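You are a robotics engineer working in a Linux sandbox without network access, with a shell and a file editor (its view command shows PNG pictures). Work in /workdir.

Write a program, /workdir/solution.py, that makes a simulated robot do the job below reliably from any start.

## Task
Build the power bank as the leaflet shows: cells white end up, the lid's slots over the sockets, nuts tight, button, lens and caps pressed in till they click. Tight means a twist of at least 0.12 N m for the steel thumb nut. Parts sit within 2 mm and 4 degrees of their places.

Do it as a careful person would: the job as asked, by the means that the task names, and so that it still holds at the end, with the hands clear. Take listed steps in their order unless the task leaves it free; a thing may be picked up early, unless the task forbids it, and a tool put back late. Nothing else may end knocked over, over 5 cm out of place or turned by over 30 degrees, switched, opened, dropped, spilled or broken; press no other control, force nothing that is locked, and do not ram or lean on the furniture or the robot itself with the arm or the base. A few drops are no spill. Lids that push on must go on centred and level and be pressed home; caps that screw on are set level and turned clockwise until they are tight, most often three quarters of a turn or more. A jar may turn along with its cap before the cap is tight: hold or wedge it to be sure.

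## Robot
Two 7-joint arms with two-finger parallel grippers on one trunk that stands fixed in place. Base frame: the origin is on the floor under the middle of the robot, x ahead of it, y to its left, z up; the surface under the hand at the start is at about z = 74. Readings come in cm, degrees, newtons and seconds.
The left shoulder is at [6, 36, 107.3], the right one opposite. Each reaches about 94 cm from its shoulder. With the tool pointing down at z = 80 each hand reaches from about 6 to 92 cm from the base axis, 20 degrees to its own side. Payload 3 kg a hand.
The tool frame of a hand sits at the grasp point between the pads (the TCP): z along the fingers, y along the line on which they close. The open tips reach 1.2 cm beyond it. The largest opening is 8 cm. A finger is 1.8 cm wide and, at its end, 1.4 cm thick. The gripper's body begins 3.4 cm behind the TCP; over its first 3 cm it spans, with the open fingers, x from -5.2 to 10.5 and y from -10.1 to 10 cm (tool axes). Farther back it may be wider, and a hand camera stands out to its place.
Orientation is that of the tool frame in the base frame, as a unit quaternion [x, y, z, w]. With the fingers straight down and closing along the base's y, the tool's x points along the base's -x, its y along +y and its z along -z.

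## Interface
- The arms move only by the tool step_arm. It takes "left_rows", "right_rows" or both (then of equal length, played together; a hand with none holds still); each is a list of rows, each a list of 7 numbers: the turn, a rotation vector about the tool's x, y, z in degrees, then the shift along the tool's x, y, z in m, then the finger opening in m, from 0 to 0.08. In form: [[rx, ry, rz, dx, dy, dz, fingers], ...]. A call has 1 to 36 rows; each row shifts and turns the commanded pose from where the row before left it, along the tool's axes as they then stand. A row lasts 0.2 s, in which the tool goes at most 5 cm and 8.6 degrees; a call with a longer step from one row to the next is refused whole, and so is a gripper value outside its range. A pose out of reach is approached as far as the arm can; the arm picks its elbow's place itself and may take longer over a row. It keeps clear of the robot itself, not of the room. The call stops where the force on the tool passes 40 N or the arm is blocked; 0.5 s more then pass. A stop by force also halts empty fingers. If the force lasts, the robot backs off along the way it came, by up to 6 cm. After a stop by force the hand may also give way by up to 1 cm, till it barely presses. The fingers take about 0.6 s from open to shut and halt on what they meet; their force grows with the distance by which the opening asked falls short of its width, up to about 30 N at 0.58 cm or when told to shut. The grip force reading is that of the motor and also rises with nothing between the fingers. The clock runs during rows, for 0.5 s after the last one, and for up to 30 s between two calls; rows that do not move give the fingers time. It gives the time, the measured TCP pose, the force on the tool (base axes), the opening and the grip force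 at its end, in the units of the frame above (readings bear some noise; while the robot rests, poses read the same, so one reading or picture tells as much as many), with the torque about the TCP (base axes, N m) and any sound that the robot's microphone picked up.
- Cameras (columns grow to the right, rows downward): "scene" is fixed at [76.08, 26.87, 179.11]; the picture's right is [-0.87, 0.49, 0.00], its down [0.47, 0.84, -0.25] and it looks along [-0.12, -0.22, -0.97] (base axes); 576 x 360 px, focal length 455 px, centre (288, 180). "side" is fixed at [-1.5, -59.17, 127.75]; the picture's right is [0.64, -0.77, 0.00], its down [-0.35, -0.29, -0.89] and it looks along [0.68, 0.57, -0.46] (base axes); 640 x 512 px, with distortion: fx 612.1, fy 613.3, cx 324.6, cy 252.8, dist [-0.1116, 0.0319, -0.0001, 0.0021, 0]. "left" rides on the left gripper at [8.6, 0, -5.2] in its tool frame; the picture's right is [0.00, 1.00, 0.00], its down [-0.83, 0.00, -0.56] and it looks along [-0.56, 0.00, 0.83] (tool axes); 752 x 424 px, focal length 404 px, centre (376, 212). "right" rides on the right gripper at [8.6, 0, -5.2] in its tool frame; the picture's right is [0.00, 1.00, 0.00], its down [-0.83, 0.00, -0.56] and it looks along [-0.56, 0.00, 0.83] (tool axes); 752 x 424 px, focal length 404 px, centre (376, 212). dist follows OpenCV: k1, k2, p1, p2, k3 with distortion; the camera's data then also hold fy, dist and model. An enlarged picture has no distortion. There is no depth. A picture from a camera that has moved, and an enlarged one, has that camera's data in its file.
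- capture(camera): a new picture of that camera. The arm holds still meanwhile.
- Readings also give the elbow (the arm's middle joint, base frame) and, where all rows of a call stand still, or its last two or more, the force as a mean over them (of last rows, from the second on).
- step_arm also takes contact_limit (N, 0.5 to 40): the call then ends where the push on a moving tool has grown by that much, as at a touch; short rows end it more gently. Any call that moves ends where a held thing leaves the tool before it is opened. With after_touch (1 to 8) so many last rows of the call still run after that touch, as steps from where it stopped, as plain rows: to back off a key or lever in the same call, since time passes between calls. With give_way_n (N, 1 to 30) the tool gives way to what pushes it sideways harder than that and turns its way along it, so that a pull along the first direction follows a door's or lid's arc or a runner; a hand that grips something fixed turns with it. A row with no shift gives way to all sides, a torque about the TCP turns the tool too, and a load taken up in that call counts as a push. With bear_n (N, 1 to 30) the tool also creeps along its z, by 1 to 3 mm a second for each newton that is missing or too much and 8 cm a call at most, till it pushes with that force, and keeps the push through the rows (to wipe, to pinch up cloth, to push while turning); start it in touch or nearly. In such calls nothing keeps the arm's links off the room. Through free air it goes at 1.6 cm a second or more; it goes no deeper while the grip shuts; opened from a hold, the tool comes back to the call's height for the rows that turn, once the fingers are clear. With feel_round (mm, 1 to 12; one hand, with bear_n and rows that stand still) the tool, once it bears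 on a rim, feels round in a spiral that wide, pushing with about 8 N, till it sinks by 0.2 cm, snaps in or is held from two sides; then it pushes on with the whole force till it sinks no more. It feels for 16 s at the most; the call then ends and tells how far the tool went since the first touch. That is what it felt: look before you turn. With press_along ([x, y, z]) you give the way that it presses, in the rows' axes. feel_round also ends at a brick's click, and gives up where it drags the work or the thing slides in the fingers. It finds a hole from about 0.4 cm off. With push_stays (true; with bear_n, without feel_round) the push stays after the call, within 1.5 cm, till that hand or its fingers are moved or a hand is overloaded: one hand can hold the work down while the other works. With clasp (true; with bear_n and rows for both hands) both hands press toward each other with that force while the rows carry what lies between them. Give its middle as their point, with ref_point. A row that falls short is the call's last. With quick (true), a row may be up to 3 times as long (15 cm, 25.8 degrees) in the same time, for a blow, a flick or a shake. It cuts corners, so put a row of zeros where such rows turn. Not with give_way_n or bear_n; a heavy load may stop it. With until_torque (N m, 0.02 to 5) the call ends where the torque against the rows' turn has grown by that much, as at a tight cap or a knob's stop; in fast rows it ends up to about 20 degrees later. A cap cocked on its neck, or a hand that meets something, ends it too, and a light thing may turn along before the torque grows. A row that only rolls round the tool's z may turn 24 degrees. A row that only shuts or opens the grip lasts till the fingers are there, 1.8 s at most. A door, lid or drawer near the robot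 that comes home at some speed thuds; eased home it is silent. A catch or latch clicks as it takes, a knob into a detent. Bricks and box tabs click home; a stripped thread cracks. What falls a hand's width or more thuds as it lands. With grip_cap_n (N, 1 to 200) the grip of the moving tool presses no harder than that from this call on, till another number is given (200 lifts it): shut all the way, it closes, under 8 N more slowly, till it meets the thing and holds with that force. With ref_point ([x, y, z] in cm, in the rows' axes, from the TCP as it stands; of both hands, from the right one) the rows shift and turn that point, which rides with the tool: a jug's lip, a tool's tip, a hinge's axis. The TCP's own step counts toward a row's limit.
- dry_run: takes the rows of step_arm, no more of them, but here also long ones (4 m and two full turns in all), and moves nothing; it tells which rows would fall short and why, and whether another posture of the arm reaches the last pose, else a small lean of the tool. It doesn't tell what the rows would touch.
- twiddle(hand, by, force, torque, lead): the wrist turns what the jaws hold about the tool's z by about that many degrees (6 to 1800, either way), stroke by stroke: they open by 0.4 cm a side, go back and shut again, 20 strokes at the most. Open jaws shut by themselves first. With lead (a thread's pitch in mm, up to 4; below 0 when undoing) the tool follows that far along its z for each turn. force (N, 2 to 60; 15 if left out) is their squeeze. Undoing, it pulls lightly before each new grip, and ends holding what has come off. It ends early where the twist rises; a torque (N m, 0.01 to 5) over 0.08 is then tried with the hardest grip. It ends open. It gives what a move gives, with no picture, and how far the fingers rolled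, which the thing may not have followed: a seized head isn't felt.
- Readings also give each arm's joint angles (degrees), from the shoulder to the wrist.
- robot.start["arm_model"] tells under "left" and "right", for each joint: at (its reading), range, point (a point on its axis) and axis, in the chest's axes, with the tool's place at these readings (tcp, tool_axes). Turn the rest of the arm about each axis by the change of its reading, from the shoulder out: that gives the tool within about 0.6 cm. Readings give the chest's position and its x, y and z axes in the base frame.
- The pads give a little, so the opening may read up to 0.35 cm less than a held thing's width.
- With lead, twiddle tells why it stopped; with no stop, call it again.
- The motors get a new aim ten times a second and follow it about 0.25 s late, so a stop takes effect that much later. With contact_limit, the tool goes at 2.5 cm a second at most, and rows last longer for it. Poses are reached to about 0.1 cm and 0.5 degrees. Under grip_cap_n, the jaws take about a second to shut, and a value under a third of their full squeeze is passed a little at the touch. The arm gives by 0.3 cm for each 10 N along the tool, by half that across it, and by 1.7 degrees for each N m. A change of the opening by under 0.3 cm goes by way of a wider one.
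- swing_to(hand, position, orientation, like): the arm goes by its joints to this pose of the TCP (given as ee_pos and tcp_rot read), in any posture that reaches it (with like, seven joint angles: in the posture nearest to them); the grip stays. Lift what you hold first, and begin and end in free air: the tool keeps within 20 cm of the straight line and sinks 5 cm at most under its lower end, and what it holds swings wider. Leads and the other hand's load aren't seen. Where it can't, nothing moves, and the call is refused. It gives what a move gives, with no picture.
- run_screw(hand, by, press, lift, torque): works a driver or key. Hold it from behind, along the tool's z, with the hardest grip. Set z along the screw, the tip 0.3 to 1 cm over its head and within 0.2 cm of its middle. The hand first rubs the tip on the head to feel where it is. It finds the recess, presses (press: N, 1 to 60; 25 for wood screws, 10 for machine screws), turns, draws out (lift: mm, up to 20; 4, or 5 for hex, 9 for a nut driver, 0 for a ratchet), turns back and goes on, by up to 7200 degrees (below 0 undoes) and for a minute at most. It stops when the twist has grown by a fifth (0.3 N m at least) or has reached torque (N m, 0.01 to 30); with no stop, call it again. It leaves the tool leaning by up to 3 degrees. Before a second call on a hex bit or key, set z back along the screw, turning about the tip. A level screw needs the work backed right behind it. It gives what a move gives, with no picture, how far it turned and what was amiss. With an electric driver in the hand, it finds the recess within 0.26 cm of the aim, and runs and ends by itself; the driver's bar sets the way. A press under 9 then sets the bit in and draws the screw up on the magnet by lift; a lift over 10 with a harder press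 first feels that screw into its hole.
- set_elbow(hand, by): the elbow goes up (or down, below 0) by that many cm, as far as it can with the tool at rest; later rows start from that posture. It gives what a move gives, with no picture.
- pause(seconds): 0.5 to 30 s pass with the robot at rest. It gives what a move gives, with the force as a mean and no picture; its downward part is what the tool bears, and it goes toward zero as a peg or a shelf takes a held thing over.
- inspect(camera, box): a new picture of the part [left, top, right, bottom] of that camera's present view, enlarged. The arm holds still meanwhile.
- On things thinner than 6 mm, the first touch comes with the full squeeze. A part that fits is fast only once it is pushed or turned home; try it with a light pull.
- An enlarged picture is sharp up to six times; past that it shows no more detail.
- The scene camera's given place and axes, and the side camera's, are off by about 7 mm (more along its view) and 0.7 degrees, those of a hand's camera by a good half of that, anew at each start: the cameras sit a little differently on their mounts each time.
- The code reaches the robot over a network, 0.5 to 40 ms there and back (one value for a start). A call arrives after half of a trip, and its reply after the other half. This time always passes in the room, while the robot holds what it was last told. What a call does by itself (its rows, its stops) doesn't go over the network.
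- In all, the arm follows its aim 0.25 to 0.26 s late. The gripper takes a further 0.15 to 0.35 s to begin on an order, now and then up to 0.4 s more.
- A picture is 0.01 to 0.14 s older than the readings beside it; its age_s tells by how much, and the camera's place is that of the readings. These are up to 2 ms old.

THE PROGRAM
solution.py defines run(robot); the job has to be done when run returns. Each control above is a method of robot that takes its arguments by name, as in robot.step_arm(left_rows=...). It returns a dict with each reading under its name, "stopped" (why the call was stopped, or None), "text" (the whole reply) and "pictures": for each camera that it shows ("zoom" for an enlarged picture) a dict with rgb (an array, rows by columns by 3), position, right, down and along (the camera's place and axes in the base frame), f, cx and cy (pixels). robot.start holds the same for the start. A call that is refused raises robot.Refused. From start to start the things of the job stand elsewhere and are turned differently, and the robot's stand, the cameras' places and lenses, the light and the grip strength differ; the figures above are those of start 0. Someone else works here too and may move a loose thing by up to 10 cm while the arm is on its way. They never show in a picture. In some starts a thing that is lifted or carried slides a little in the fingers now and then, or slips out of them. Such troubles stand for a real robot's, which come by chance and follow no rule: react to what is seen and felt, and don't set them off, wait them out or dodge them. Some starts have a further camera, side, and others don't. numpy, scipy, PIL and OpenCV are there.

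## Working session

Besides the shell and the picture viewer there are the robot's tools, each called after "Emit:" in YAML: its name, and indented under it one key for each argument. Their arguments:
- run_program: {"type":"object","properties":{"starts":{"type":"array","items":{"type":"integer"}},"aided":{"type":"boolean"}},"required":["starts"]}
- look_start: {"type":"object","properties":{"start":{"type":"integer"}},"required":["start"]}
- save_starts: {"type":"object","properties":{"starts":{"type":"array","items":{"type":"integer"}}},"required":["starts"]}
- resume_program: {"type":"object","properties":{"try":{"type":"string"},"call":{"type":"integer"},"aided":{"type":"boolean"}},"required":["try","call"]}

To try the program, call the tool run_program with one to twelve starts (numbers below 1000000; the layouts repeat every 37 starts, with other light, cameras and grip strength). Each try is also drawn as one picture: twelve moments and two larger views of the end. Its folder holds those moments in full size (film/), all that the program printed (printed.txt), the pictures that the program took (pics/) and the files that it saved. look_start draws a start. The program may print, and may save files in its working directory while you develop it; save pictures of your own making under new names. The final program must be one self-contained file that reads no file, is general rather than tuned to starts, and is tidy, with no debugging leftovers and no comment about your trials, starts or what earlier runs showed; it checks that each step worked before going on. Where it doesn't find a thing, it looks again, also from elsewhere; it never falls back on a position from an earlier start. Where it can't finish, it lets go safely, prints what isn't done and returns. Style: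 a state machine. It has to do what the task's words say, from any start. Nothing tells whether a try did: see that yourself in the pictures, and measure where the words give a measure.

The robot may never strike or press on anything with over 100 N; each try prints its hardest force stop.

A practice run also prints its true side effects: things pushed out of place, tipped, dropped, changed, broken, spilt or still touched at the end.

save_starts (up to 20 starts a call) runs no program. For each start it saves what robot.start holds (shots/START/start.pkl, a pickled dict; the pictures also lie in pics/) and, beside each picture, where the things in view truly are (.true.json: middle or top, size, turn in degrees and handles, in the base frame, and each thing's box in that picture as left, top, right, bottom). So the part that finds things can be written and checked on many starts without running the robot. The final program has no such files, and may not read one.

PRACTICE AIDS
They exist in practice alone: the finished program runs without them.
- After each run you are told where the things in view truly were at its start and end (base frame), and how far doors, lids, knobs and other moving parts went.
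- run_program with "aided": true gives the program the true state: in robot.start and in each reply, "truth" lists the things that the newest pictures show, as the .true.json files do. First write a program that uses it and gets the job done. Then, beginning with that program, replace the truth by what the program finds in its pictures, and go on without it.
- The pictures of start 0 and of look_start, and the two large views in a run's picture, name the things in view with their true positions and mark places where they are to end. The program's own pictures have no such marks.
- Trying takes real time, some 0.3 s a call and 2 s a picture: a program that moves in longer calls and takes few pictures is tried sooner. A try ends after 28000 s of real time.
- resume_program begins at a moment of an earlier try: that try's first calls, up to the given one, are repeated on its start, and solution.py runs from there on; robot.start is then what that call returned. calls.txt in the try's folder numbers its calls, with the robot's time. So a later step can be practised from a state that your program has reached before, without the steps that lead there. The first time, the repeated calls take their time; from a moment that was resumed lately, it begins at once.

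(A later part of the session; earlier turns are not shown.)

Emit:
run_program:
  starts: [260,261,264,265,266,276,293]
  aided: true

```text
start 260: the program ran to its end; ended at 561 s after 404 calls; force stops 0; side effects: none; picture: runs/043_start260/film.png
truly, at the start (base frame, cm): lithium cell middle [45.3, 18.7, 77.2], turned -35.0 degrees; lithium cell middle [60.6, 20.2, 77.6], turned -43.0 degrees; lithium cell middle [54.8, 18.1, 77.2], turned -36.0 degrees; lithium cell middle [51.4, 7.6, 77.2], turned -117.0 degrees; lithium cell middle [72.0, 23.8, 77.2], turned -160.0 degrees; lithium cell middle [65.4, 20.2, 77.6], turned 145.0 degrees; lithium cell middle [61.2, 3.6, 77.2], turned 47.0 degrees; lithium cell middle [78.4, 0.8, 77.2], turned 165.0 degrees; upright charging board middle [75.1, -23.6, 77.4], turned -91.0 degrees; contact bar middle [58.7, -10.0, 74.4], turned -125.0 degrees; contact bar middle [44.7, -42.0, 74.4], turned 37.0 degrees; socket board middle [66.4, -23.4, 76.7], turned -91.0 degrees; aluminium sleeve middle [82.0, 28.1, 77.9], turned 96.0 degrees; power bank lid middle [73.1, -37.6, 76.5], turned -91.0 degrees; steel thumb nut middle [65.3, -33.5, 76.0], turned -53.0 degrees; steel thumb nut middle [71.8, -20.9, 76.0], turned -58.0 degrees
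truly, at the end (base frame, cm): lithium cell middle [45.3, 18.7, 77.2], turned -35.0 degrees; lithium cell middle [60.6, 20.2, 77.6], turned -43.0 degrees; lithium cell middle [54.8, 18.1, 77.2], turned -36.0 degrees; lithium cell middle [51.9, 2.2, 77.2], turned -117.0 degrees; lithium cell middle [72.0, 23.8, 77.2], turned -160.0 degrees; lithium cell middle [65.4, 20.2, 77.6], turned 145.0 degrees; lithium cell middle [70.7, -1.8, 78.3], turned 93.0 degrees; lithium cell middle [78.4, 0.8, 77.2], turned 165.0 degrees; upright charging board middle [75.1, -23.6, 77.4], turned -91.0 degrees; contact bar middle [58.7, -10.0, 74.4], turned -125.0 degrees; contact bar middle [44.7, -42.0, 74.4], turned 37.0 degrees; socket board middle [66.4, -23.4, 76.7], turned -91.0 degrees; aluminium sleeve middle [82.0, 28.1, 77.9], turned 96.0 degrees; power bank lid middle [73.1, -37.6, 76.5], turned -91.0 degrees; steel thumb nut middle [65.3, -33.5, 76.0], turned -53.0 degrees; steel thumb nut middle [71.8, -20.9, 76.0], turned -58.0 degrees
Stopped because the cell doesn't get to its place. Not put in: 8 x cell, 1 x charging board, 2 x contact bar, 1 x socket board, 1 x sleeve, 1 x lid, 2 x nut, 1 x button, 1 x lens, 2 x cap.
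560s calls 404 cpu 85 MB 360; #400 the cell doesn't get to its place

start 261: the program ran to its end; ended at 607 s after 452 calls; force stops 0; side effects: none; picture: runs/043_start261/film.png
truly, at the start (base frame, cm): lithium cell middle [47.6, 21.2, 77.2], turned 70.0 degrees; lithium cell middle [60.6, 15.2, 77.6], turned -43.0 degrees; lithium cell middle [60.6, 10.8, 77.6], turned 4.0 degrees; lithium cell middle [46.2, -6.9, 77.2], turned -160.0 degrees; lithium cell middle [85.9, 17.1, 77.2], turned -92.0 degrees; lithium cell middle [65.4, 15.2, 77.6], turned 145.0 degrees; lithium cell middle [65.4, 10.8, 77.6], turned -168.0 degrees; lithium cell middle [78.1, -2.9, 77.2], turned 39.0 degrees; upright charging board middle [76.2, -27.0, 77.4], turned -90.0 degrees; contact bar middle [94.2, -37.8, 74.4], turned 104.0 degrees; contact bar middle [71.4, -49.9, 74.4], turned -176.0 degrees; socket board middle [67.5, -27.0, 76.7], turned -90.0 degrees; aluminium sleeve middle [75.2, 10.0, 77.9], turned -50.0 degrees; power bank lid middle [74.5, -41.0, 76.5], turned -90.0 degrees; steel thumb nut middle [72.7, -22.8, 76.0], turned 36.0 degrees; steel thumb nut middle [60.3, -15.6, 74.6], turned 140.0 degrees
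truly, at the end (base frame, cm): lithium cell middle [45.0, -4.4, 74.9], turned 109.0 degrees; lithium cell middle [60.6, 15.2, 77.6], turned -43.0 degrees; lithium cell middle [60.6, 10.8, 77.6], turned 4.0 degrees; lithium cell middle [70.7, -6.8, 78.3], turned 125.0 degrees; lithium cell middle [85.9, 17.1, 77.2], turned -92.0 degrees; lithium cell middle [65.4, 15.2, 77.6], turned 145.0 degrees; lithium cell middle [65.4, 10.8, 77.6], turned -168.0 degrees; lithium cell middle [78.1, -2.9, 77.2], turned 39.0 degrees; upright charging board middle [76.2, -27.0, 77.4], turned -90.0 degrees; contact bar middle [94.2, -37.8, 74.4], turned 104.0 degrees; contact bar middle [71.4, -49.9, 74.4], turned -176.0 degrees; socket board middle [67.5, -27.0, 76.7], turned -90.0 degrees; aluminium sleeve middle [75.2, 10.0, 77.9], turned -50.0 degrees; power bank lid middle [74.5, -41.0, 76.5], turned -90.0 degrees; steel thumb nut middle [72.7, -22.8, 76.0], turned 36.0 degrees; steel thumb nut middle [60.3, -15.6, 74.6], turned 140.0 degrees
Stopped because the right hand was stopped on its way: stopped in row 14 (right hand): the held thing left the tool; the commanded pose is now the measured one. Not put in: 8 x cell, 1 x charging board, 2 x contact bar, 1 x socket board, 1 x sleeve, 1 x lid, 2 x nut, 1 x button, 1 x lens, 2 x cap.
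607s calls 452 cpu 85 MB 360; #228 the right hand was stopped on its way: stopped in row 19 (right hand): the ; #447 the right hand was stopped on its way: stopped in row 14 (right hand): the

start 264: the program ran to its end; ended at 350 s after 395 calls; force stops 0; side effects: none; picture: runs/043_start264/film.png
truly, at the start (base frame, cm): lithium cell middle [72.6, 26.4, 77.2], turned 162.0 degrees; lithium cell middle [70.5, 11.8, 77.6], turned -41.0 degrees; lithium cell middle [70.7, 7.4, 77.6], turned 6.0 degrees; lithium cell middle [64.3, -1.9, 77.2], turned 29.0 degrees; lithium cell middle [68.6, 26.3, 77.2], turned 166.0 degrees; lithium cell middle [75.3, 12.0, 77.6], turned 147.0 degrees; lithium cell middle [82.6, 10.5, 77.2], turned -42.0 degrees; lithium cell middle [87.2, 8.8, 77.2], turned 125.0 degrees; upright charging board middle [86.2, -27.0, 77.4], turned -90.0 degrees; contact bar middle [50.1, -32.3, 74.4], turned -109.0 degrees; contact bar middle [87.9, -56.0, 74.4], turned -39.0 degrees; socket board middle [77.5, -27.0, 76.7], turned -90.0 degrees; aluminium sleeve middle [85.4, 23.0, 77.9], turned -148.0 degrees; power bank lid middle [84.5, -41.0, 76.5], turned -90.0 degrees; steel thumb nut middle [79.0, -36.4, 76.0], turned 63.0 degrees; steel thumb nut middle [57.2, -37.5, 74.6], turned -6.0 degrees
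truly, at the end (base frame, cm): lithium cell middle [72.6, 26.4, 77.2], turned 162.0 degrees; lithium cell middle [70.5, 11.8, 77.6], turned -41.0 degrees; lithium cell middle [70.7, 7.4, 77.6], turned 6.0 degrees; lithium cell middle [64.3, -1.9, 77.2], turned 29.0 degrees; lithium cell middle [68.6, 26.3, 77.2], turned 166.0 degrees; lithium cell middle [75.3, 12.0, 77.6], turned 147.0 degrees; lithium cell middle [82.6, 10.5, 77.2], turned -42.0 degrees; lithium cell middle [87.2, 8.8, 77.2], turned 125.0 degrees; upright charging board middle [86.2, -27.0, 77.4], turned -90.0 degrees; contact bar middle [50.1, -32.3, 74.4], turned -109.0 degrees; contact bar middle [87.9, -56.0, 74.4], turned -39.0 degrees; socket board middle [77.5, -27.0, 76.7], turned -90.0 degrees; aluminium sleeve middle [85.4, 23.0, 77.9], turned -148.0 degrees; power bank lid middle [84.5, -41.0, 76.5], turned -90.0 degrees; steel thumb nut middle [79.0, -36.4, 76.0], turned 63.0 degrees; steel thumb nut middle [57.2, -37.5, 74.6], turned -6.0 degrees
Stopped because the cameras don't agree on the base. Not put in: 8 x cell, 1 x charging board, 2 x contact bar, 1 x socket board, 1 x sleeve, 1 x lid, 2 x nut, 1 x button, 1 x lens, 2 x cap.
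350s calls 395 cpu 32 MB 388; #65 the cameras don't agree on the base; #131 the cameras don't agree on the base; #196 the cameras don't agree on the base; #261 the cameras don't agree on the base; #327 the cameras don't agree on the base; #392 the cameras don't agree on the base

start 265: the program ran to its end; ended at 578 s after 413 calls; force stops 0; side effects: none; picture: runs/043_start265/film.png
truly, at the start (base frame, cm): lithium cell middle [54.2, 39.9, 77.2], turned 47.0 degrees; lithium cell middle [50.9, 20.4, 77.2], turned -126.0 degrees; lithium cell middle [60.6, 25.8, 77.6], turned 4.0 degrees; lithium cell middle [54.2, 11.4, 77.2], turned 11.0 degrees; lithium cell middle [65.4, 34.6, 77.6], turned 98.0 degrees; lithium cell middle [70.8, 34.1, 77.2], turned 61.0 degrees; lithium cell middle [65.4, 25.8, 77.6], turned -168.0 degrees; lithium cell middle [63.4, 6.0, 77.2], turned 120.0 degrees; upright charging board middle [76.2, -12.0, 77.4], turned -90.0 degrees; contact bar middle [71.4, -4.0, 74.6], turned -173.0 degrees; contact bar middle [43.7, -24.1, 74.4], turned -102.0 degrees; socket board middle [67.5, -12.0, 76.7], turned -90.0 degrees; aluminium sleeve middle [78.1, 19.2, 77.9], turned 54.0 degrees; power bank lid middle [74.5, -26.0, 76.5], turned -90.0 degrees; steel thumb nut middle [58.7, 9.3, 74.6], turned -35.0 degrees; steel thumb nut middle [50.0, -8.5, 74.6], turned -23.0 degrees
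truly, at the end (base frame, cm): lithium cell middle [54.2, 39.9, 77.2], turned 47.0 degrees; lithium cell middle [44.9, -0.9, 77.2], turned -155.0 degrees; lithium cell middle [60.6, 25.8, 77.6], turned 4.0 degrees; lithium cell middle [54.2, 11.4, 77.2], turned 11.0 degrees; lithium cell middle [65.4, 34.6, 77.6], turned 98.0 degrees; lithium cell middle [70.7, 8.1, 78.3], turned 76.0 degrees; lithium cell middle [65.4, 25.8, 77.6], turned -168.0 degrees; lithium cell middle [63.4, 6.0, 77.2], turned 120.0 degrees; upright charging board middle [76.2, -12.0, 77.4], turned -90.0 degrees; contact bar middle [78.9, -1.7, 74.4], turned -170.0 degrees; contact bar middle [43.7, -24.1, 74.4], turned -102.0 degrees; socket board middle [67.5, -12.0, 76.7], turned -90.0 degrees; aluminium sleeve middle [78.1, 19.2, 77.9], turned 54.0 degrees; power bank lid middle [74.5, -26.0, 76.5], turned -90.0 degrees; steel thumb nut middle [58.7, 9.3, 74.6], turned -35.0 degrees; steel thumb nut middle [50.0, -8.5, 74.6], turned -23.0 degrees
Stopped because the cell doesn't get to its place. Not put in: 8 x cell, 1 x charging board, 2 x contact bar, 1 x socket board, 1 x sleeve, 1 x lid, 2 x nut, 1 x button, 1 x lens, 2 x cap.
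578s calls 413 cpu 99 MB 370; #409 the cell doesn't get to its place

start 266: the program ran to its end; ended at 552 s after 404 calls; force stops 0; side effects: none; picture: runs/043_start266/film.png
truly, at the start (base frame, cm): lithium cell middle [47.2, 30.7, 77.2], turned -20.0 degrees; lithium cell middle [60.4, 31.5, 77.6], turned -38.0 degrees; lithium cell middle [60.8, 27.2, 77.6], turned 9.0 degrees; lithium cell middle [61.2, 22.8, 77.6], turned 56.0 degrees; lithium cell middle [79.4, 38.3, 77.2], turned -98.0 degrees; lithium cell middle [65.2, 32.0, 77.6], turned 150.0 degrees; lithium cell middle [65.6, 27.6, 77.6], turned -163.0 degrees; lithium cell middle [67.3, 17.3, 77.2], turned 64.0 degrees; upright charging board middle [76.2, -12.0, 77.4], turned -90.0 degrees; contact bar middle [56.0, 6.7, 74.4], turned 172.0 degrees; contact bar middle [89.6, -28.0, 74.4], turned -103.0 degrees; socket board middle [67.5, -12.0, 76.7], turned -90.0 degrees; aluminium sleeve middle [76.0, 20.5, 77.9], turned 1.0 degrees; power bank lid middle [74.5, -26.0, 76.5], turned -90.0 degrees; steel thumb nut middle [78.5, -4.6, 74.6], turned 75.0 degrees; steel thumb nut middle [47.2, 1.1, 74.6], turned -35.0 degrees
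truly, at the end (base frame, cm): lithium cell middle [40.0, -3.7, 77.2], turned -68.0 degrees; lithium cell middle [60.4, 31.5, 77.6], turned -38.0 degrees; lithium cell middle [60.8, 27.2, 77.6], turned 9.0 degrees; lithium cell middle [61.2, 22.8, 77.6], turned 56.0 degrees; lithium cell middle [70.6, 8.1, 78.3], turned -83.0 degrees; lithium cell middle [65.2, 32.0, 77.6], turned 150.0 degrees; lithium cell middle [65.6, 27.6, 77.6], turned -163.0 degrees; lithium cell middle [67.3, 17.3, 77.2], turned 64.0 degrees; upright charging board middle [76.2, -12.0, 77.4], turned -90.0 degrees; contact bar middle [56.0, 6.7, 74.4], turned 172.0 degrees; contact bar middle [89.6, -28.0, 74.4], turned -103.0 degrees; socket board middle [67.5, -12.0, 76.7], turned -90.0 degrees; aluminium sleeve middle [76.0, 20.5, 77.9], turned 1.0 degrees; power bank lid middle [74.5, -26.0, 76.5], turned -90.0 degrees; steel thumb nut middle [54.0, -1.0, 74.6], turned 75.0 degrees; steel thumb nut middle [47.2, 1.1, 74.6], turned -35.0 degrees
Stopped because the cell doesn't get to its place. Not put in: 8 x cell, 1 x charging board, 2 x contact bar, 1 x socket board, 1 x sleeve, 1 x lid, 2 x nut, 1 x button, 1 x lens, 2 x cap.
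552s calls 404 cpu 88 MB 360; #400 the cell doesn't get to its place

start 276: the program ran to its end; ended at 632 s after 424 calls; force stops 0; side effects: none; picture: runs/043_start276/film.png
truly, at the start (base frame, cm): lithium cell middle [70.5, 28.6, 77.2], turned -141.0 degrees; lithium cell middle [59.9, 5.8, 77.2], turned 69.0 degrees; lithium cell middle [65.6, 10.8, 77.6], turned 4.0 degrees; lithium cell middle [65.6, 6.4, 77.6], turned 51.0 degrees; lithium cell middle [80.0, 6.9, 77.2], turned 99.0 degrees; lithium cell middle [86.8, 15.2, 77.2], turned 5.0 degrees; lithium cell middle [70.8, -0.5, 77.2], turned 69.0 degrees; lithium cell middle [84.3, -7.6, 77.2], turned -130.0 degrees; upright charging board middle [81.2, -27.0, 77.4], turned -90.0 degrees; contact bar middle [58.2, -44.5, 75.1], turned -63.0 degrees; contact bar middle [87.6, -24.0, 74.4], turned 97.0 degrees; socket board middle [72.5, -27.0, 76.7], turned -90.0 degrees; aluminium sleeve middle [49.1, -5.6, 77.9], turned 170.0 degrees; power bank lid middle [79.5, -41.0, 76.5], turned -90.0 degrees; steel thumb nut middle [64.5, -27.9, 76.0], turned 95.0 degrees; steel thumb nut middle [53.7, -20.2, 74.6], turned 141.0 degrees
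truly, at the end (base frame, cm): lithium cell middle [50.0, 12.0, 77.2], turned -168.0 degrees; lithium cell middle [75.7, -13.1, 78.3], turned 9.0 degrees; lithium cell middle [65.6, 10.8, 77.6], turned 4.0 degrees; lithium cell middle [65.6, 6.4, 77.6], turned 51.0 degrees; lithium cell middle [80.0, 6.9, 77.2], turned 99.0 degrees; lithium cell middle [86.8, 15.2, 77.2], turned 5.0 degrees; lithium cell middle [75.6, -6.8, 78.3], turned -7.0 degrees; lithium cell middle [84.3, -7.6, 77.2], turned -130.0 degrees; upright charging board middle [81.2, -27.0, 77.4], turned -90.0 degrees; contact bar middle [58.2, -44.5, 75.1], turned -63.0 degrees; contact bar middle [89.1, -35.8, 74.4], turned 97.0 degrees; socket board middle [72.5, -27.0, 76.7], turned -90.0 degrees; aluminium sleeve middle [49.1, -5.6, 77.9], turned 170.0 degrees; power bank lid middle [79.5, -41.0, 76.5], turned -90.0 degrees; steel thumb nut middle [64.5, -27.9, 76.0], turned 95.0 degrees; steel thumb nut middle [53.7, -20.2, 74.6], turned 141.0 degrees
Stopped because the cell doesn't get to its place. Not put in: 7 x cell, 1 x charging board, 2 x contact bar, 1 x socket board, 1 x sleeve, 1 x lid, 2 x nut, 1 x button, 1 x lens, 2 x cap.
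632s calls 424 cpu 133 MB 368; #149 the contact bar lies the other way round; #222 the cell lies the other way round; #225 the cell lies the other way round; #420 the cell doesn't get to its place

start 293: the program ran to its end; ended at 635 s after 489 calls; force stops 0; side effects: none; picture: runs/043_start293/film.png
truly, at the start (base frame, cm): lithium cell middle [55.6, 25.2, 77.2], turned -123.0 degrees; lithium cell middle [56.2, 5.0, 77.2], turned 70.0 degrees; lithium cell middle [59.4, 12.4, 77.2], turned -164.0 degrees; lithium cell middle [54.9, 0.0, 77.2], turned -10.0 degrees; lithium cell middle [74.2, 26.1, 77.2], turned -51.0 degrees; lithium cell middle [76.1, 14.8, 77.2], turned -115.0 degrees; lithium cell middle [71.3, 9.3, 77.6], turned -179.0 degrees; lithium cell middle [56.9, -6.3, 77.2], turned 94.0 degrees; upright charging board middle [80.9, -29.0, 77.4], turned -93.0 degrees; contact bar middle [41.6, -36.3, 74.4], turned -97.0 degrees; contact bar middle [42.7, -17.2, 74.4], turned 105.0 degrees; socket board middle [72.3, -28.6, 76.7], turned -93.0 degrees; aluminium sleeve middle [48.7, 16.1, 77.9], turned 102.0 degrees; power bank lid middle [78.7, -42.9, 76.5], turned -93.0 degrees; steel thumb nut middle [64.2, -0.8, 74.6], turned 12.0 degrees; steel thumb nut middle [57.6, -55.4, 74.6], turned -45.0 degrees
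truly, at the end (base frame, cm): lithium cell middle [42.0, -4.2, 77.2], turned -126.0 degrees; lithium cell middle [70.7, -6.8, 78.3], turned -14.0 degrees; lithium cell middle [57.1, 8.8, 74.9], turned 24.0 degrees; lithium cell middle [70.7, -13.1, 78.3], turned -54.0 degrees; lithium cell middle [74.2, 26.1, 77.2], turned -51.0 degrees; lithium cell middle [76.1, 14.8, 77.2], turned -115.0 degrees; lithium cell middle [71.3, 9.3, 77.6], turned -179.0 degrees; lithium cell middle [56.9, -6.3, 77.2], turned 94.0 degrees; upright charging board middle [80.9, -29.0, 77.4], turned -93.0 degrees; contact bar middle [41.6, -36.3, 74.4], turned -97.0 degrees; contact bar middle [42.7, -17.2, 74.4], turned 105.0 degrees; socket board middle [72.3, -28.6, 76.7], turned -93.0 degrees; aluminium sleeve middle [48.7, 16.1, 77.9], turned 102.0 degrees; power bank lid middle [78.7, -42.9, 76.5], turned -93.0 degrees; steel thumb nut middle [64.2, -0.8, 74.6], turned 12.0 degrees; steel thumb nut middle [57.6, -55.4, 74.6], turned -45.0 degrees
Stopped because the cell doesn't get to its place. Not put in: 7 x cell, 1 x charging board, 2 x contact bar, 1 x socket board, 1 x sleeve, 1 x lid, 2 x nut, 1 x button, 1 x lens, 2 x cap.
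635s calls 489 cpu 98 MB 367; #153 the cell lies the other way round; #165 the right hand was stopped on its way: stopped in row 9 (right hand): the h; #485 the cell doesn't get to its place
```

```bash
cd /workdir; ls; ls src dev backup; wc -l src/*.py; ls -d runs/* 2>/dev/null | tail -12; cat dev/ev; cat dev/lg
```

```text
__pycache__
backup
data
dev
pics
runs
shots
solution.py
src
start0
v
backup:
c1505
c1630
c1650
c1900
src_0800
src_1338
src_1452

dev:
M0.pkl
M1.pkl
cases.py
dbg.py
dv.py
e1.py
e10.py
e11.py
e12.py
e13.py
e14.py
e15.py
e16.py
e17.py
e18.py
e19.py
e2.py
e20.py
e21.py
e22.py
e23.py
e24.py
e25.py
e3.py
e4.py
e5.py
e6.py
e7.py
e8.py
e9.py
ed.py
ev
grid.py
lg
lib0.py
lk.py
m0.npy
m0b.npy
mk
mkb.py
mock.py
mont.py
o.py
old.py
t1.py
t10.py
t11.py
t12.py
t13.py
t2.py
t20.py
t21.py
t3.py
t4.py
t5.py
t6.py
t7.py
t8.py
t9.py
tany.py
tclose.py
tfind.py
tp
tplan.py
trest.py
tstock.py
x_body.py
x_photo.py
xl.py

src:
a_geometry.py
b_shapes.py
c_models.py
d_vision.py
e_robot.py
f_kinds.py
g_finding.py
h_room.py
i_plan.py
j_looking.py
k_job.py
   107 src/a_geometry.py
   156 src/b_shapes.py
   134 src/c_models.py
   321 src/d_vision.py
   210 src/e_robot.py
   218 src/f_kinds.py
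   277 src/g_finding.py
    96 src/h_room.py
   381 src/i_plan.py
   170 src/j_looking.py
   405 src/k_job.py
  2475 total
runs/041_start201
runs/041_start203
runs/041_start205
runs/041_start212
runs/042_start212
runs/043_start260
runs/043_start261
runs/043_start264
runs/043_start265
runs/043_start266
runs/043_start276
runs/043_start293
#!/bin/bash
# ev run [from] [to] : only states, routes, looks, troubles
awk -v a=${2:-0} -v b=${3:-99999} '{if(match($0,/#[0-9]+/)){n=substr($0,RSTART+1,RLENGTH-1)+0}} n>=a&&n<=b' /workdir/runs/$1/log.txt | grep -E "${P:-route|look|SLID|!!|stock|heard|left the tool|REFUSED|dry|in tool|recover|measure|drag|put_down}" | sed -E "s/\{.position.*\}//; s/\{.contact_limit.: ([0-9.]+)\}/cl\1/; s/; the commanded pose is now the measured one//; s/ +/ /g; s/\[ /[/g; s/array//; s/stopped in row/@row/; s/ \((left|right) hand\)//; s/q-?[0-9]+(,-?[0-9]+){6}//; s/ cpu[0-9]+//" | cut -c1-${W:-200}
#!/bin/bash
# lg run from to : compact log
awk -v a=$2 -v b=${3:-99999} '{if(match($0,/#[0-9]+/)){n=substr($0,RSTART+1,RLENGTH-1)+0}} n>=a&&n<=b' /workdir/runs/$1/log.txt | sed -E "s/\{.position.*\}//; s/\{.contact_limit.: ([0-9.]+)\}/cl\1/; s/; the commanded pose is now the measured one//; s/ +/ /g; s/\[ /[/g; s/array//; s/stopped in row/@row/; s/ \((left|right) hand\)//" | cut -c1-${W:-210}
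```

```bash
cd /workdir; wc -c src/*.py; cat src/k_job.py
```

```text
  2564 src/a_geometry.py
  8020 src/b_shapes.py
  5681 src/c_models.py
 17258 src/d_vision.py
 10500 src/e_robot.py
 11050 src/f_kinds.py
 16090 src/g_finding.py
  5192 src/h_room.py
 21942 src/i_plan.py
  9748 src/j_looking.py
 20445 src/k_job.py
128490 total
# ----------------------------------------------------------------------------------------------
# The job, as a state machine: each state is a method that returns the next one
# ----------------------------------------------------------------------------------------------

MAX_SETBACKS, MAX_MOVES = 7, 24         # for one step of the leaflet
TOUCH, GRIP = 4.0, 25.0                 # N
TIGHT = 0.2                             # N m
NUDGES = [(0, 0), (0, 0), (0, 0.09), (0, -0.09), (0.09, 0), (-0.09, 0), (0.12, 0.12), (-0.12, -0.12)]


class Job(Workplace):
    def __init__(self, robot):
        super().__init__(robot)
        self.steps = list(STEPS)
        self.pictures = []
        self.move = None            # the one being made
        self.tally = Counter()      # of setbacks, moves and tries in the present step
        self.trouble = None
        self.datum = None           # the pose in which the step's place is given: the base's, or as the lid has settled

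    @property
    def step(self):
        return self.steps[0]

    def planner(self):
        return Planner(self.rig, self.bench.things(), self.step.kind, self.step, self.datum @ shift(*self.step.place))

    def run(self):
        state = self.survey
        while state:
            try:
                state = state()
            except Rethink:
                state = self.plan if state in (self.pick, self.hand_over, self.put_down, self.drag, self.carry) else state
            except (Setback, self.rig.robot.Refused) as trouble:
                self.trouble = trouble
                self.tally["setbacks"] += 1
                state = self.recover if self.tally["setbacks"] <= MAX_SETBACKS + 3 else self.report

    # Looking

    def survey(self):
        for hand in self.rig.hands if self.bench else []:
            self.park(hand)
        self.pictures = self.photograph_table()
        return self.take_stock if self.bench else self.calibrate

    def calibrate(self):
        views = [wide for _, wide, _ in self.pictures]
        rough = find_furniture(views, views, BASE, range(-180, 0, 10))
        if rough is None:
            raise Setback("the base is not to be seen")
        bases = [self.calibrate_camera(hand, rough) for hand in self.rig.hands]
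        if any(base is None for base in bases) or distance(bases[0][:3, 3], bases[1][:3, 3]) > 0.2:
            raise Setback("the cameras don't agree on the base")
        self.datum = bases[0] @ twist(untwist(inverse(bases[0]) @ bases[1]) / 2)
        self.bench = Bench(self.datum)
        for hand, wide, quarters in self.pictures:
            for view in (wide, *quarters):
                view.set_mount(hand.mount)
        return self.take_stock

    def take_stock(self):
        self.bench.take_stock([wide for _, wide, _ in self.pictures], [v for *_, views in self.pictures for v in views])
        self.pictures = []
        return self.choose

    def choose(self):
        if not self.steps:
            return self.finish
        if self.bench.suspect():
            return self.examine
        if self.looks["survey"] < 3 and any(map(self.bench.missing, KINDS)):
            return self.survey
        if not any(part.kind is self.step.kind for part in self.bench.loose):
            raise Setback(f"no {self.step.kind.name} is to be seen")
        return self.plan

    def examine(self):
        """Has a close look at something that may be a part."""
        suspect = best = self.bench.suspect()
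        views = []
        for _ in range(2):
            if more := self.close_views(best, suspect):
                views += more
                best = self.bench.identify(views, suspect)
                best.sure = best.score > 0.6 - 0.02 * self.tally["setbacks"] and colour_match(views, best, self.bench.things(but=suspect)) > 0.3
            if not 0.35 < best.score < 0.72:
                break
        self.bench.replace(suspect, best if best.sure else None)
        return self.choose

    def plan(self):
        self.tally["moves"] += 1
        if self.tally["moves"] > MAX_MOVES:
            self.trouble = Setback(f"the {self.step.kind.name} doesn't get to its place")
            return self.give_up
        route = next_route(self.rig, self.bench, self.steps, self.datum, self.held)
        if not route:
            self.trouble = Setback(f"there is no way to get the {self.step.kind.name} to its place")
            if self.held:
                return self.let_go
            raise self.trouble
        self.move = route[0]
        return getattr(self, self.move.name)

    # Getting hold of a part

    def hover(self):
        """Goes over the move's part and has a last look at it. Returns the tool pose to go down to."""
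        move = self.move
        hand, part = move.hand, move.part
        self.park(self.rig.other(hand))
        self.travel(hand, hover_over(move.tool), move.tool, opening=max(move.opening, 3.0))
        views, screens = [hand.zoom(part.skin, 0.8)], self.bench.things(but=part)
        seen = right_way_round(views, fit_part(views, part.kind, part.pose, 0.25, screens), screens)
        if seen.score < 0.42:
            self.bench.loose.remove(part)
            raise Setback(f"the {part.kind.name} is not where it was seen")
        if turn_between(seen.pose, part.pose) > 60:
            part.pose = seen.pose
            raise Rethink(f"the {part.kind.name} lies the other way round")
        if part.kind.symmetry == ROUND and abs(part.pose[2, 2]) > 0.99:
            seen.pose = placed(part.pose, seen.pose[:3, 3])
        tool, part.pose = seen.pose @ inverse(part.pose) @ move.tool, seen.pose
        hand.opening = move.opening
        hand.settle(hover_over(tool), within=0.12)
        return tool

    def pick(self):
        hand, part = self.move.hand, self.move.part
        tool = self.hover()
        self.bench.loose.remove(part)
        thin = part.kind in (CHARGER, SOCKET_BOARD) and part.middle[2] < self.bench.levels(part.foot, 0)[0] + 0.7
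        touched = (hand.move(raised(tool, 0.5), pace=0.5, rest=0, contact_limit=TOUCH)
                   or hand.settle(raised(tool, -0.3 * thin), pace=0.2 - 0.1 * thin, within=0.07, contact_limit=TOUCH - 2 * thin))
        if touched and hand.pose[2, 3] > tool[2, 3] + 0.25:
            raise Setback(f"the {hand.name} hand met something on its way down to the {part.kind.name}")
        self.take(hand, part, self.move.result.hold)
        if stopped := hand.move(raised(hand.aim, 1.5), pace=0.5, rest=0) or hand.move(hover_over(tool), pace=2, rest=0):
            raise Setback(f"the {part.kind.name} didn't come along: {stopped}")
        return self.plan

    def take(self, hand, part, hold):
        """Shuts the fingers on a part and takes note of the hold."""
        opening = hand.opening
        hand.grip(GRIP)
        for _ in range(2 * part.kind.small * (not hold.rough)):
            if hand.width > hold.width + 0.25:      # the fingers have caught the head along with the neck
                hand.move(opening=opening, rest=3)
                hand.move(shift(*-0.12 * part.pose[:3, 2]) @ hand.aim, rest=2)
                hand.grip(GRIP)
        if not (0.2 if hold.rough else hold.width - 0.35) < hand.width < hold.width + 0.25:
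            hand.move(opening=opening, rest=3)
            self.move.hold.cost += 1.5
            raise Setback(f"the {hand.name} hand didn't get hold of the {part.kind.name}")
        grip = inverse(part.pose) @ hand.pose
        meant = min((t @ hold.grip for t in part.kind.turns), key=lambda meant: turn_between(meant, grip))
        off = untwist(inverse(meant) @ grip)
        width = round(hand.width + 0.1, 1) if hold.rough else hold.width
        self.held = Held(hand, part.kind, replace(hold, grip=meant @ twist(off * [1, 0, 1, 0, 1, 0]), width=width))
        self.rig.drops = self.tally["measures"] = 0

    def measure(self):
        """Shows the held part to the other hand's camera."""
        hand, helper = self.held.hand, self.rig.other(self.held.hand)
        self.tally["measures"] += 1
        self.park(helper)
        self.travel(hand, pointing(MEETING_POINT + 4 * EZ, tipped(-90 * hand.side, 45), 20 * hand.side))
        self.travel(helper, helper.seeing(self.held.part.middle, 21, tipped(90 * hand.side, 42), 90 * hand.side), opening=MAX_OPENING)
        measured = self.measure_hold(helper)
        self.park(helper)
        self.trouble = Setback(f"the {self.held.kind.name} is not to be made out in the fingers")
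        return self.plan if measured else self.let_go

    def hand_over(self):
        move = self.move
        giver, taker, width = self.held.hand, move.hand, self.held.hold.width
        self.park(taker)
        self.travel(giver, move.part.pose @ self.held.hold.grip)
        self.travel(taker, move.tool @ shift(0, 0, -11), move.tool, opening=max(move.opening, 3.0))
        taker.move(move.tool @ shift(0, 0, -4), pace=2, rest=2)
        try:
            self.measure_hold(taker)
            part = self.held.part
            tool = part.pose @ inverse(move.part.pose) @ move.tool
            if distance(tool[:3, 3], move.tool[:3, 3]) < 1.5 and turn_between(tool, move.tool) < 8:
                taker.opening = move.opening
                taker.settle(tool @ shift(0, 0, -2.5), pace=1, within=0.15)
                touched = taker.settle(tool, pace=0.25, contact_limit=TOUCH - 1)
                if touched and apply(inverse(tool), taker.pose[:3, 3])[2] < -0.25:
                    raise Setback(f"the hands met before the {part.kind.name} was between the fingers")
                self.take(taker, part, move.result.hold)
                giver.move(opening=width + 1.2, rest=3)
        finally:
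            free = self.rig.other(self.held.hand)
            free.move(free.aim @ shift(0, 0, -1.5), pace=0.5, rest=0)
            free.move(free.aim @ shift(0, 0, -9), rest=0)
        self.park(free)
        return self.plan

    def put_down(self):
        move, held = self.move, self.held
        hand = move.hand
        self.park(self.rig.other(hand))
        self.travel(hand, raised(move.tool, 3), move.tool)
        if not self.still_held():
            raise Setback(f"the {held.kind.name} has left the {hand.name} hand")
        if self.tally["measures"] < 2 and not held.hold.rough and self.has_slid():
            return self.measure
        doubt = 1.8 if held.hold.rough else 0.6
        if not hand.move(raised(move.tool, doubt), pace=0.5, rest=0, contact_limit=TOUCH):
            hand.move(raised(move.tool, move.rise - 0.25), pace=0.1, contact_limit=TOUCH - 1.5)
        if self.rig.drops or hand.pose[2, 3] > move.tool[2, 3] + doubt:
            self.bench.strangers.append((Shape().block(0, 0, 0, 8, 8, 8), shift(*move.part.middle[:2], TABLE)))
            raise Setback(f"the {held.kind.name} didn't get down to the table")
        move.part.pose = shift(*(hand.pose - move.tool)[:2, 3]) @ move.part.pose
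        self.bench.loose.append(move.part)
        self.release(move.opening)
        return self.choose

    def release(self, opening, rise=4.0):
        hand, self.held = self.held.hand, None
        hand.move(opening=opening, rest=3)
        hand.move(raised(hand.aim, 1.0), pace=0.5, rest=0)
        hand.move(raised(hand.aim, rise - 1.0), pace=1.5, rest=2)

    def drag(self):
        move = self.move
        hand, part = move.hand, move.part
        tool = self.hover()
        self.bench.loose.remove(part)
        if not hand.move(raised(tool, 1.5), pace=0.5, rest=0, contact_limit=TOUCH):
            hand.move(raised(tool, -0.8), pace=0.15, contact_limit=TOUCH - 1)
        if hand.pose[2, 3] > tool[2, 3] + 0.6:
            raise Setback(f"the {hand.name} hand met something on its way down to the {part.kind.name}")
        hand.bear(6, shift(*move.slide) @ hand.aim, pace=0.4)
        hand.move(raised(hand.aim, 5), pace=1.5)
        leeway = (0.25 if part.kind.small else 0.15) * np.linalg.norm(move.slide)
        self.bench.loose.append(Part(part.kind, shift(*0.85 * move.slide) @ part.pose, 1.0, leeway=leeway))
        return self.choose

    # Putting a part in its place

    def carry(self):
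        """Takes the held part over its place."""
        move = self.move
        clear = max(self.planner().site(None).fine.intrusion(move.part.skin, 0.5), self.step.entry, move.rise) + 1.2
        self.park(self.rig.other(move.hand))
        self.travel(move.hand, raised(move.tool, clear), raised(move.tool, move.rise))
        if self.tally["measures"] < 2 and self.has_slid():
            return self.measure
        return self.enter

    def enter(self):
        """Lowers the part into its place, and draws back a little to try anew where it meets a rim."""
        step, held, move = self.step, self.held, self.move
        hand, foot, start = held.hand, apply(inverse(held.hold.grip), (0, 0, 0)), held.hand.aim
        tool = shift(*self.datum[:3, :2] @ NUDGES[self.tally["entries"] % len(NUDGES)]) @ move.tool
        near, low = max(step.entry, move.rise) + 0.15, max(move.rise + 0.12, step.stand)

        def height():
            return hand.pose[2, 3] - tool[2, 3]

        self.rig.clicks = 0
        if height() > near + 2:
            hand.settle(placed(tool, (*tool[:2, 3], start[2, 3])), foot, within=0.08)
        for _ in range(3):
            if hand.settle(raised(tool, near), foot, pace=0.5, contact_limit=TOUCH) and height() > near + 0.3:
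                break
            touched = hand.move(raised(tool, move.rise or -0.25), pace=0.15 if near - move.rise < 3 else 0.3, contact_limit=TOUCH)
            if held.kind in PLUGS and low < height() < step.entry + 0.1 and self.still_held():
                hand.bear(9, rest=3, feel_round=2)
            if not self.still_held():
                raise Setback(f"the {held.kind.name} has left the {hand.name} hand")
            if not touched or height() < low:
                if held.kind is NUT:
                    return self.tighten
                self.release(move.opening)
                return self.press if held.kind in PLUGS else self.check
            near = height() + 0.25
            hand.move(raised(hand.aim, 0.25), pace=0.25, rest=0)
        self.tally["entries"] += 1
        hand.move(placed(hand.aim, (*hand.aim[:2, 3], start[2, 3])), pace=0.5, rest=0)
        return self.measure if self.tally["entries"] % 3 == 1 else self.plan

    def in_place(self, views, target):
        """The part as the views show it about its place, free in height; None if it is not there."""
        screens = self.bench.fixed()
        pose = fit_pose(views, target.kind.shape, target.pose, [0.06, 0.06, 0.25, 1.5, 1.5, 1.5], 0.25, screens,
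                        about=placed(self.datum, target.pose[:3, 3]))
        seen = Part(target.kind, pose, support(views, target.kind.shape, pose, screens, 0.04))
        return right_way_round(views, seen, screens) if seen.score > 0.35 else None

    def tighten(self):
        """Runs the nut down its stud till it is tight."""
        hand, target = self.move.hand, self.move.part
        self.held, nut = None, raised(target.pose, 0.4)
        for bout in range(8):
            reply = self.rig.call("twiddle", hand=hand.name, by=1500 if bout else 700, force=30, torque=TIGHT, lead=0.8)
            hand.aim, hand.opening = hand.pose, hand.width
            self.tally["fast"] = "rose to the torque" in reply["text"]
            if self.tally["fast"] or not (seen := self.in_place([hand.zoom(target.skin, 1.0)], Part(NUT, nut))):
                break
            nut = placed(nut, (*nut[:2, 3], seen.pose[2, 3]))
            hand.settle(pointing(nut[:3, 3] + (0.4 + FINGER_TIP) * EZ, -EZ, tool_yaw(hand.aim)), pace=0.2, contact_limit=TOUCH)
        hand.move(raised(hand.aim, 4), pace=1, rest=2)
        return self.check

    def press(self):
        """Presses a plug home with the shut fingertips."""
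        hand, target = self.move.hand, self.move.part
        top = (*target.pose[:2, 3], target.skin[:, 2].max() + FINGER_TIP)
        tool = min((pointing(top, -EZ, yaw_of(self.datum) + yaw) for yaw in (0, 180)), key=lambda tool: abs(hand.roll(tool)))
        tool = leaned_out(hand, tool) if hand.stretch(tool) > MAX_STRETCH - 1 else tool
        if not self.rig.clicks and self.in_place([hand.zoom(target.skin, 0.8)], target):
            hand.move(raised(tool, 3.5), rest=0)
            hand.grip(20)
            hand.settle(raised(tool, 0.9), pace=1, within=0.1)
            for force in (5, 14, 22, 30):
                if not self.rig.clicks and (force == 5 or hand.pose[2, 3] < tool[2, 3] + 0.5):
                    hand.move(raised(tool, -0.04 * force - 0.3), pace=0.08, contact_limit=force)
            self.tally["fast"] = hand.pose[2, 3] < tool[2, 3] + 0.12
            hand.move(raised(tool, 4), pace=1.5, rest=2, opening=4.0)
        self.tally["fast"] |= self.rig.clicks > 0
        return self.check

    def check(self):
        """Looks whether the part just put in is in its place. If not, it counts as loose again."""
        hand, target = self.move.hand, self.move.part

        def rightly_placed(seen):
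            off = seen.pose[:3, 3] - target.pose[:3, 3]
            return (np.abs(off[:2]).max() < 0.17 and -0.17 - 0.13 * target.kind.small < off[2] < 0.17
                    and angle_between(seen.pose[:3, 2], target.pose[:3, 2]) < 3.5)

        seen = self.in_place([hand.zoom(target.skin, 0.8)], target)
        if not (seen and rightly_placed(seen)):
            seen = self.in_place(self.close_views(target), target)
        if not (seen and rightly_placed(seen)) or (target.kind.small and not self.tally["fast"]):
            self.tally["setbacks"] += 1
            self.trouble = Setback(f"the {target.kind.name} doesn't sit as it should")
            self.bench.loose.append(Part(target.kind, (seen or target).pose, 1.0, leeway=0.5))
            return self.choose if self.tally["setbacks"] <= MAX_SETBACKS else self.give_up
        self.bench.built.append(seen if target.kind is LID else target)
        self.steps.pop(0)
        self.tally.clear()
        for hand in self.rig.hands:
            hand.barred.clear()
        return self.find_lid if self.steps and self.step.kind is BUTTON else self.choose

    def find_lid(self):
        """Measures where the nuts have fixed the lid, whose holes the plugs go by."""
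        lid = next(part for part in self.bench.built if part.kind is LID)
        screens = [part.body for part in self.bench.built if part.kind is NUT]
        for _ in range(3):
            views = self.close_views(lid)
            pose = fit_pose(views, LID.shape, lid.pose, [0.1, 0.1, 0.1, 0.1, 0.1, 1], 0.15, screens)
            if support(views, LID.shape, pose, screens) > 0.5:
                lid.pose, self.datum = pose, pose @ shift(0, 0, -LID_SEAT)
                break
        return self.choose

    # Setbacks, and the end

    def recover(self):
        if self.held and not self.still_held():
            self.held = None
        for hand in self.rig.hands:
            if hand.aim[2, 3] < CLEAR_HEIGHT + 2:
                hand.move(at_least(hand.aim, CLEAR_HEIGHT + 2), pace=2)
        if self.tally["setbacks"] > MAX_SETBACKS:
            return self.give_up
        return self.plan if self.held else self.survey

    def let_go(self):
        """Sets the held part down as it hangs, on a bare patch of the table."""
        hand, kind = self.held.hand, self.held.kind
        spot, _ = Planner(self.rig, self.bench.things(), kind).free_site
        self.park(self.rig.other(hand))
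        upright = pointing((*spot, TABLE + 4 + kind.size), -EZ, hand.heading(spot) - 45 * hand.side)
        self.travel(hand, upright)
        hand.move(placed(upright, (*spot, TABLE + FINGER_TIP - 0.2)), pace=0.3, contact_limit=TOUCH - 1)
        self.release(min(hand.width + 1.4, MAX_OPENING), 10)
        raise self.trouble

    def give_up(self):
        self.tally["setbacks"] = max(self.tally["setbacks"], MAX_SETBACKS)
        return self.let_go if self.held else self.finish

    def finish(self):
        for hand in self.rig.hands:
            self.park(hand)
        return self.report

    def report(self):
        if self.steps:
            left = Counter(step.kind.name for step in self.steps)
            print(f"Stopped because {self.trouble}. Not put in: {', '.join(f'{n} x {name}' for name, n in left.items())}.")
        else:
            print("The power bank is built.")


def run(robot):
    Job(robot).run()
```

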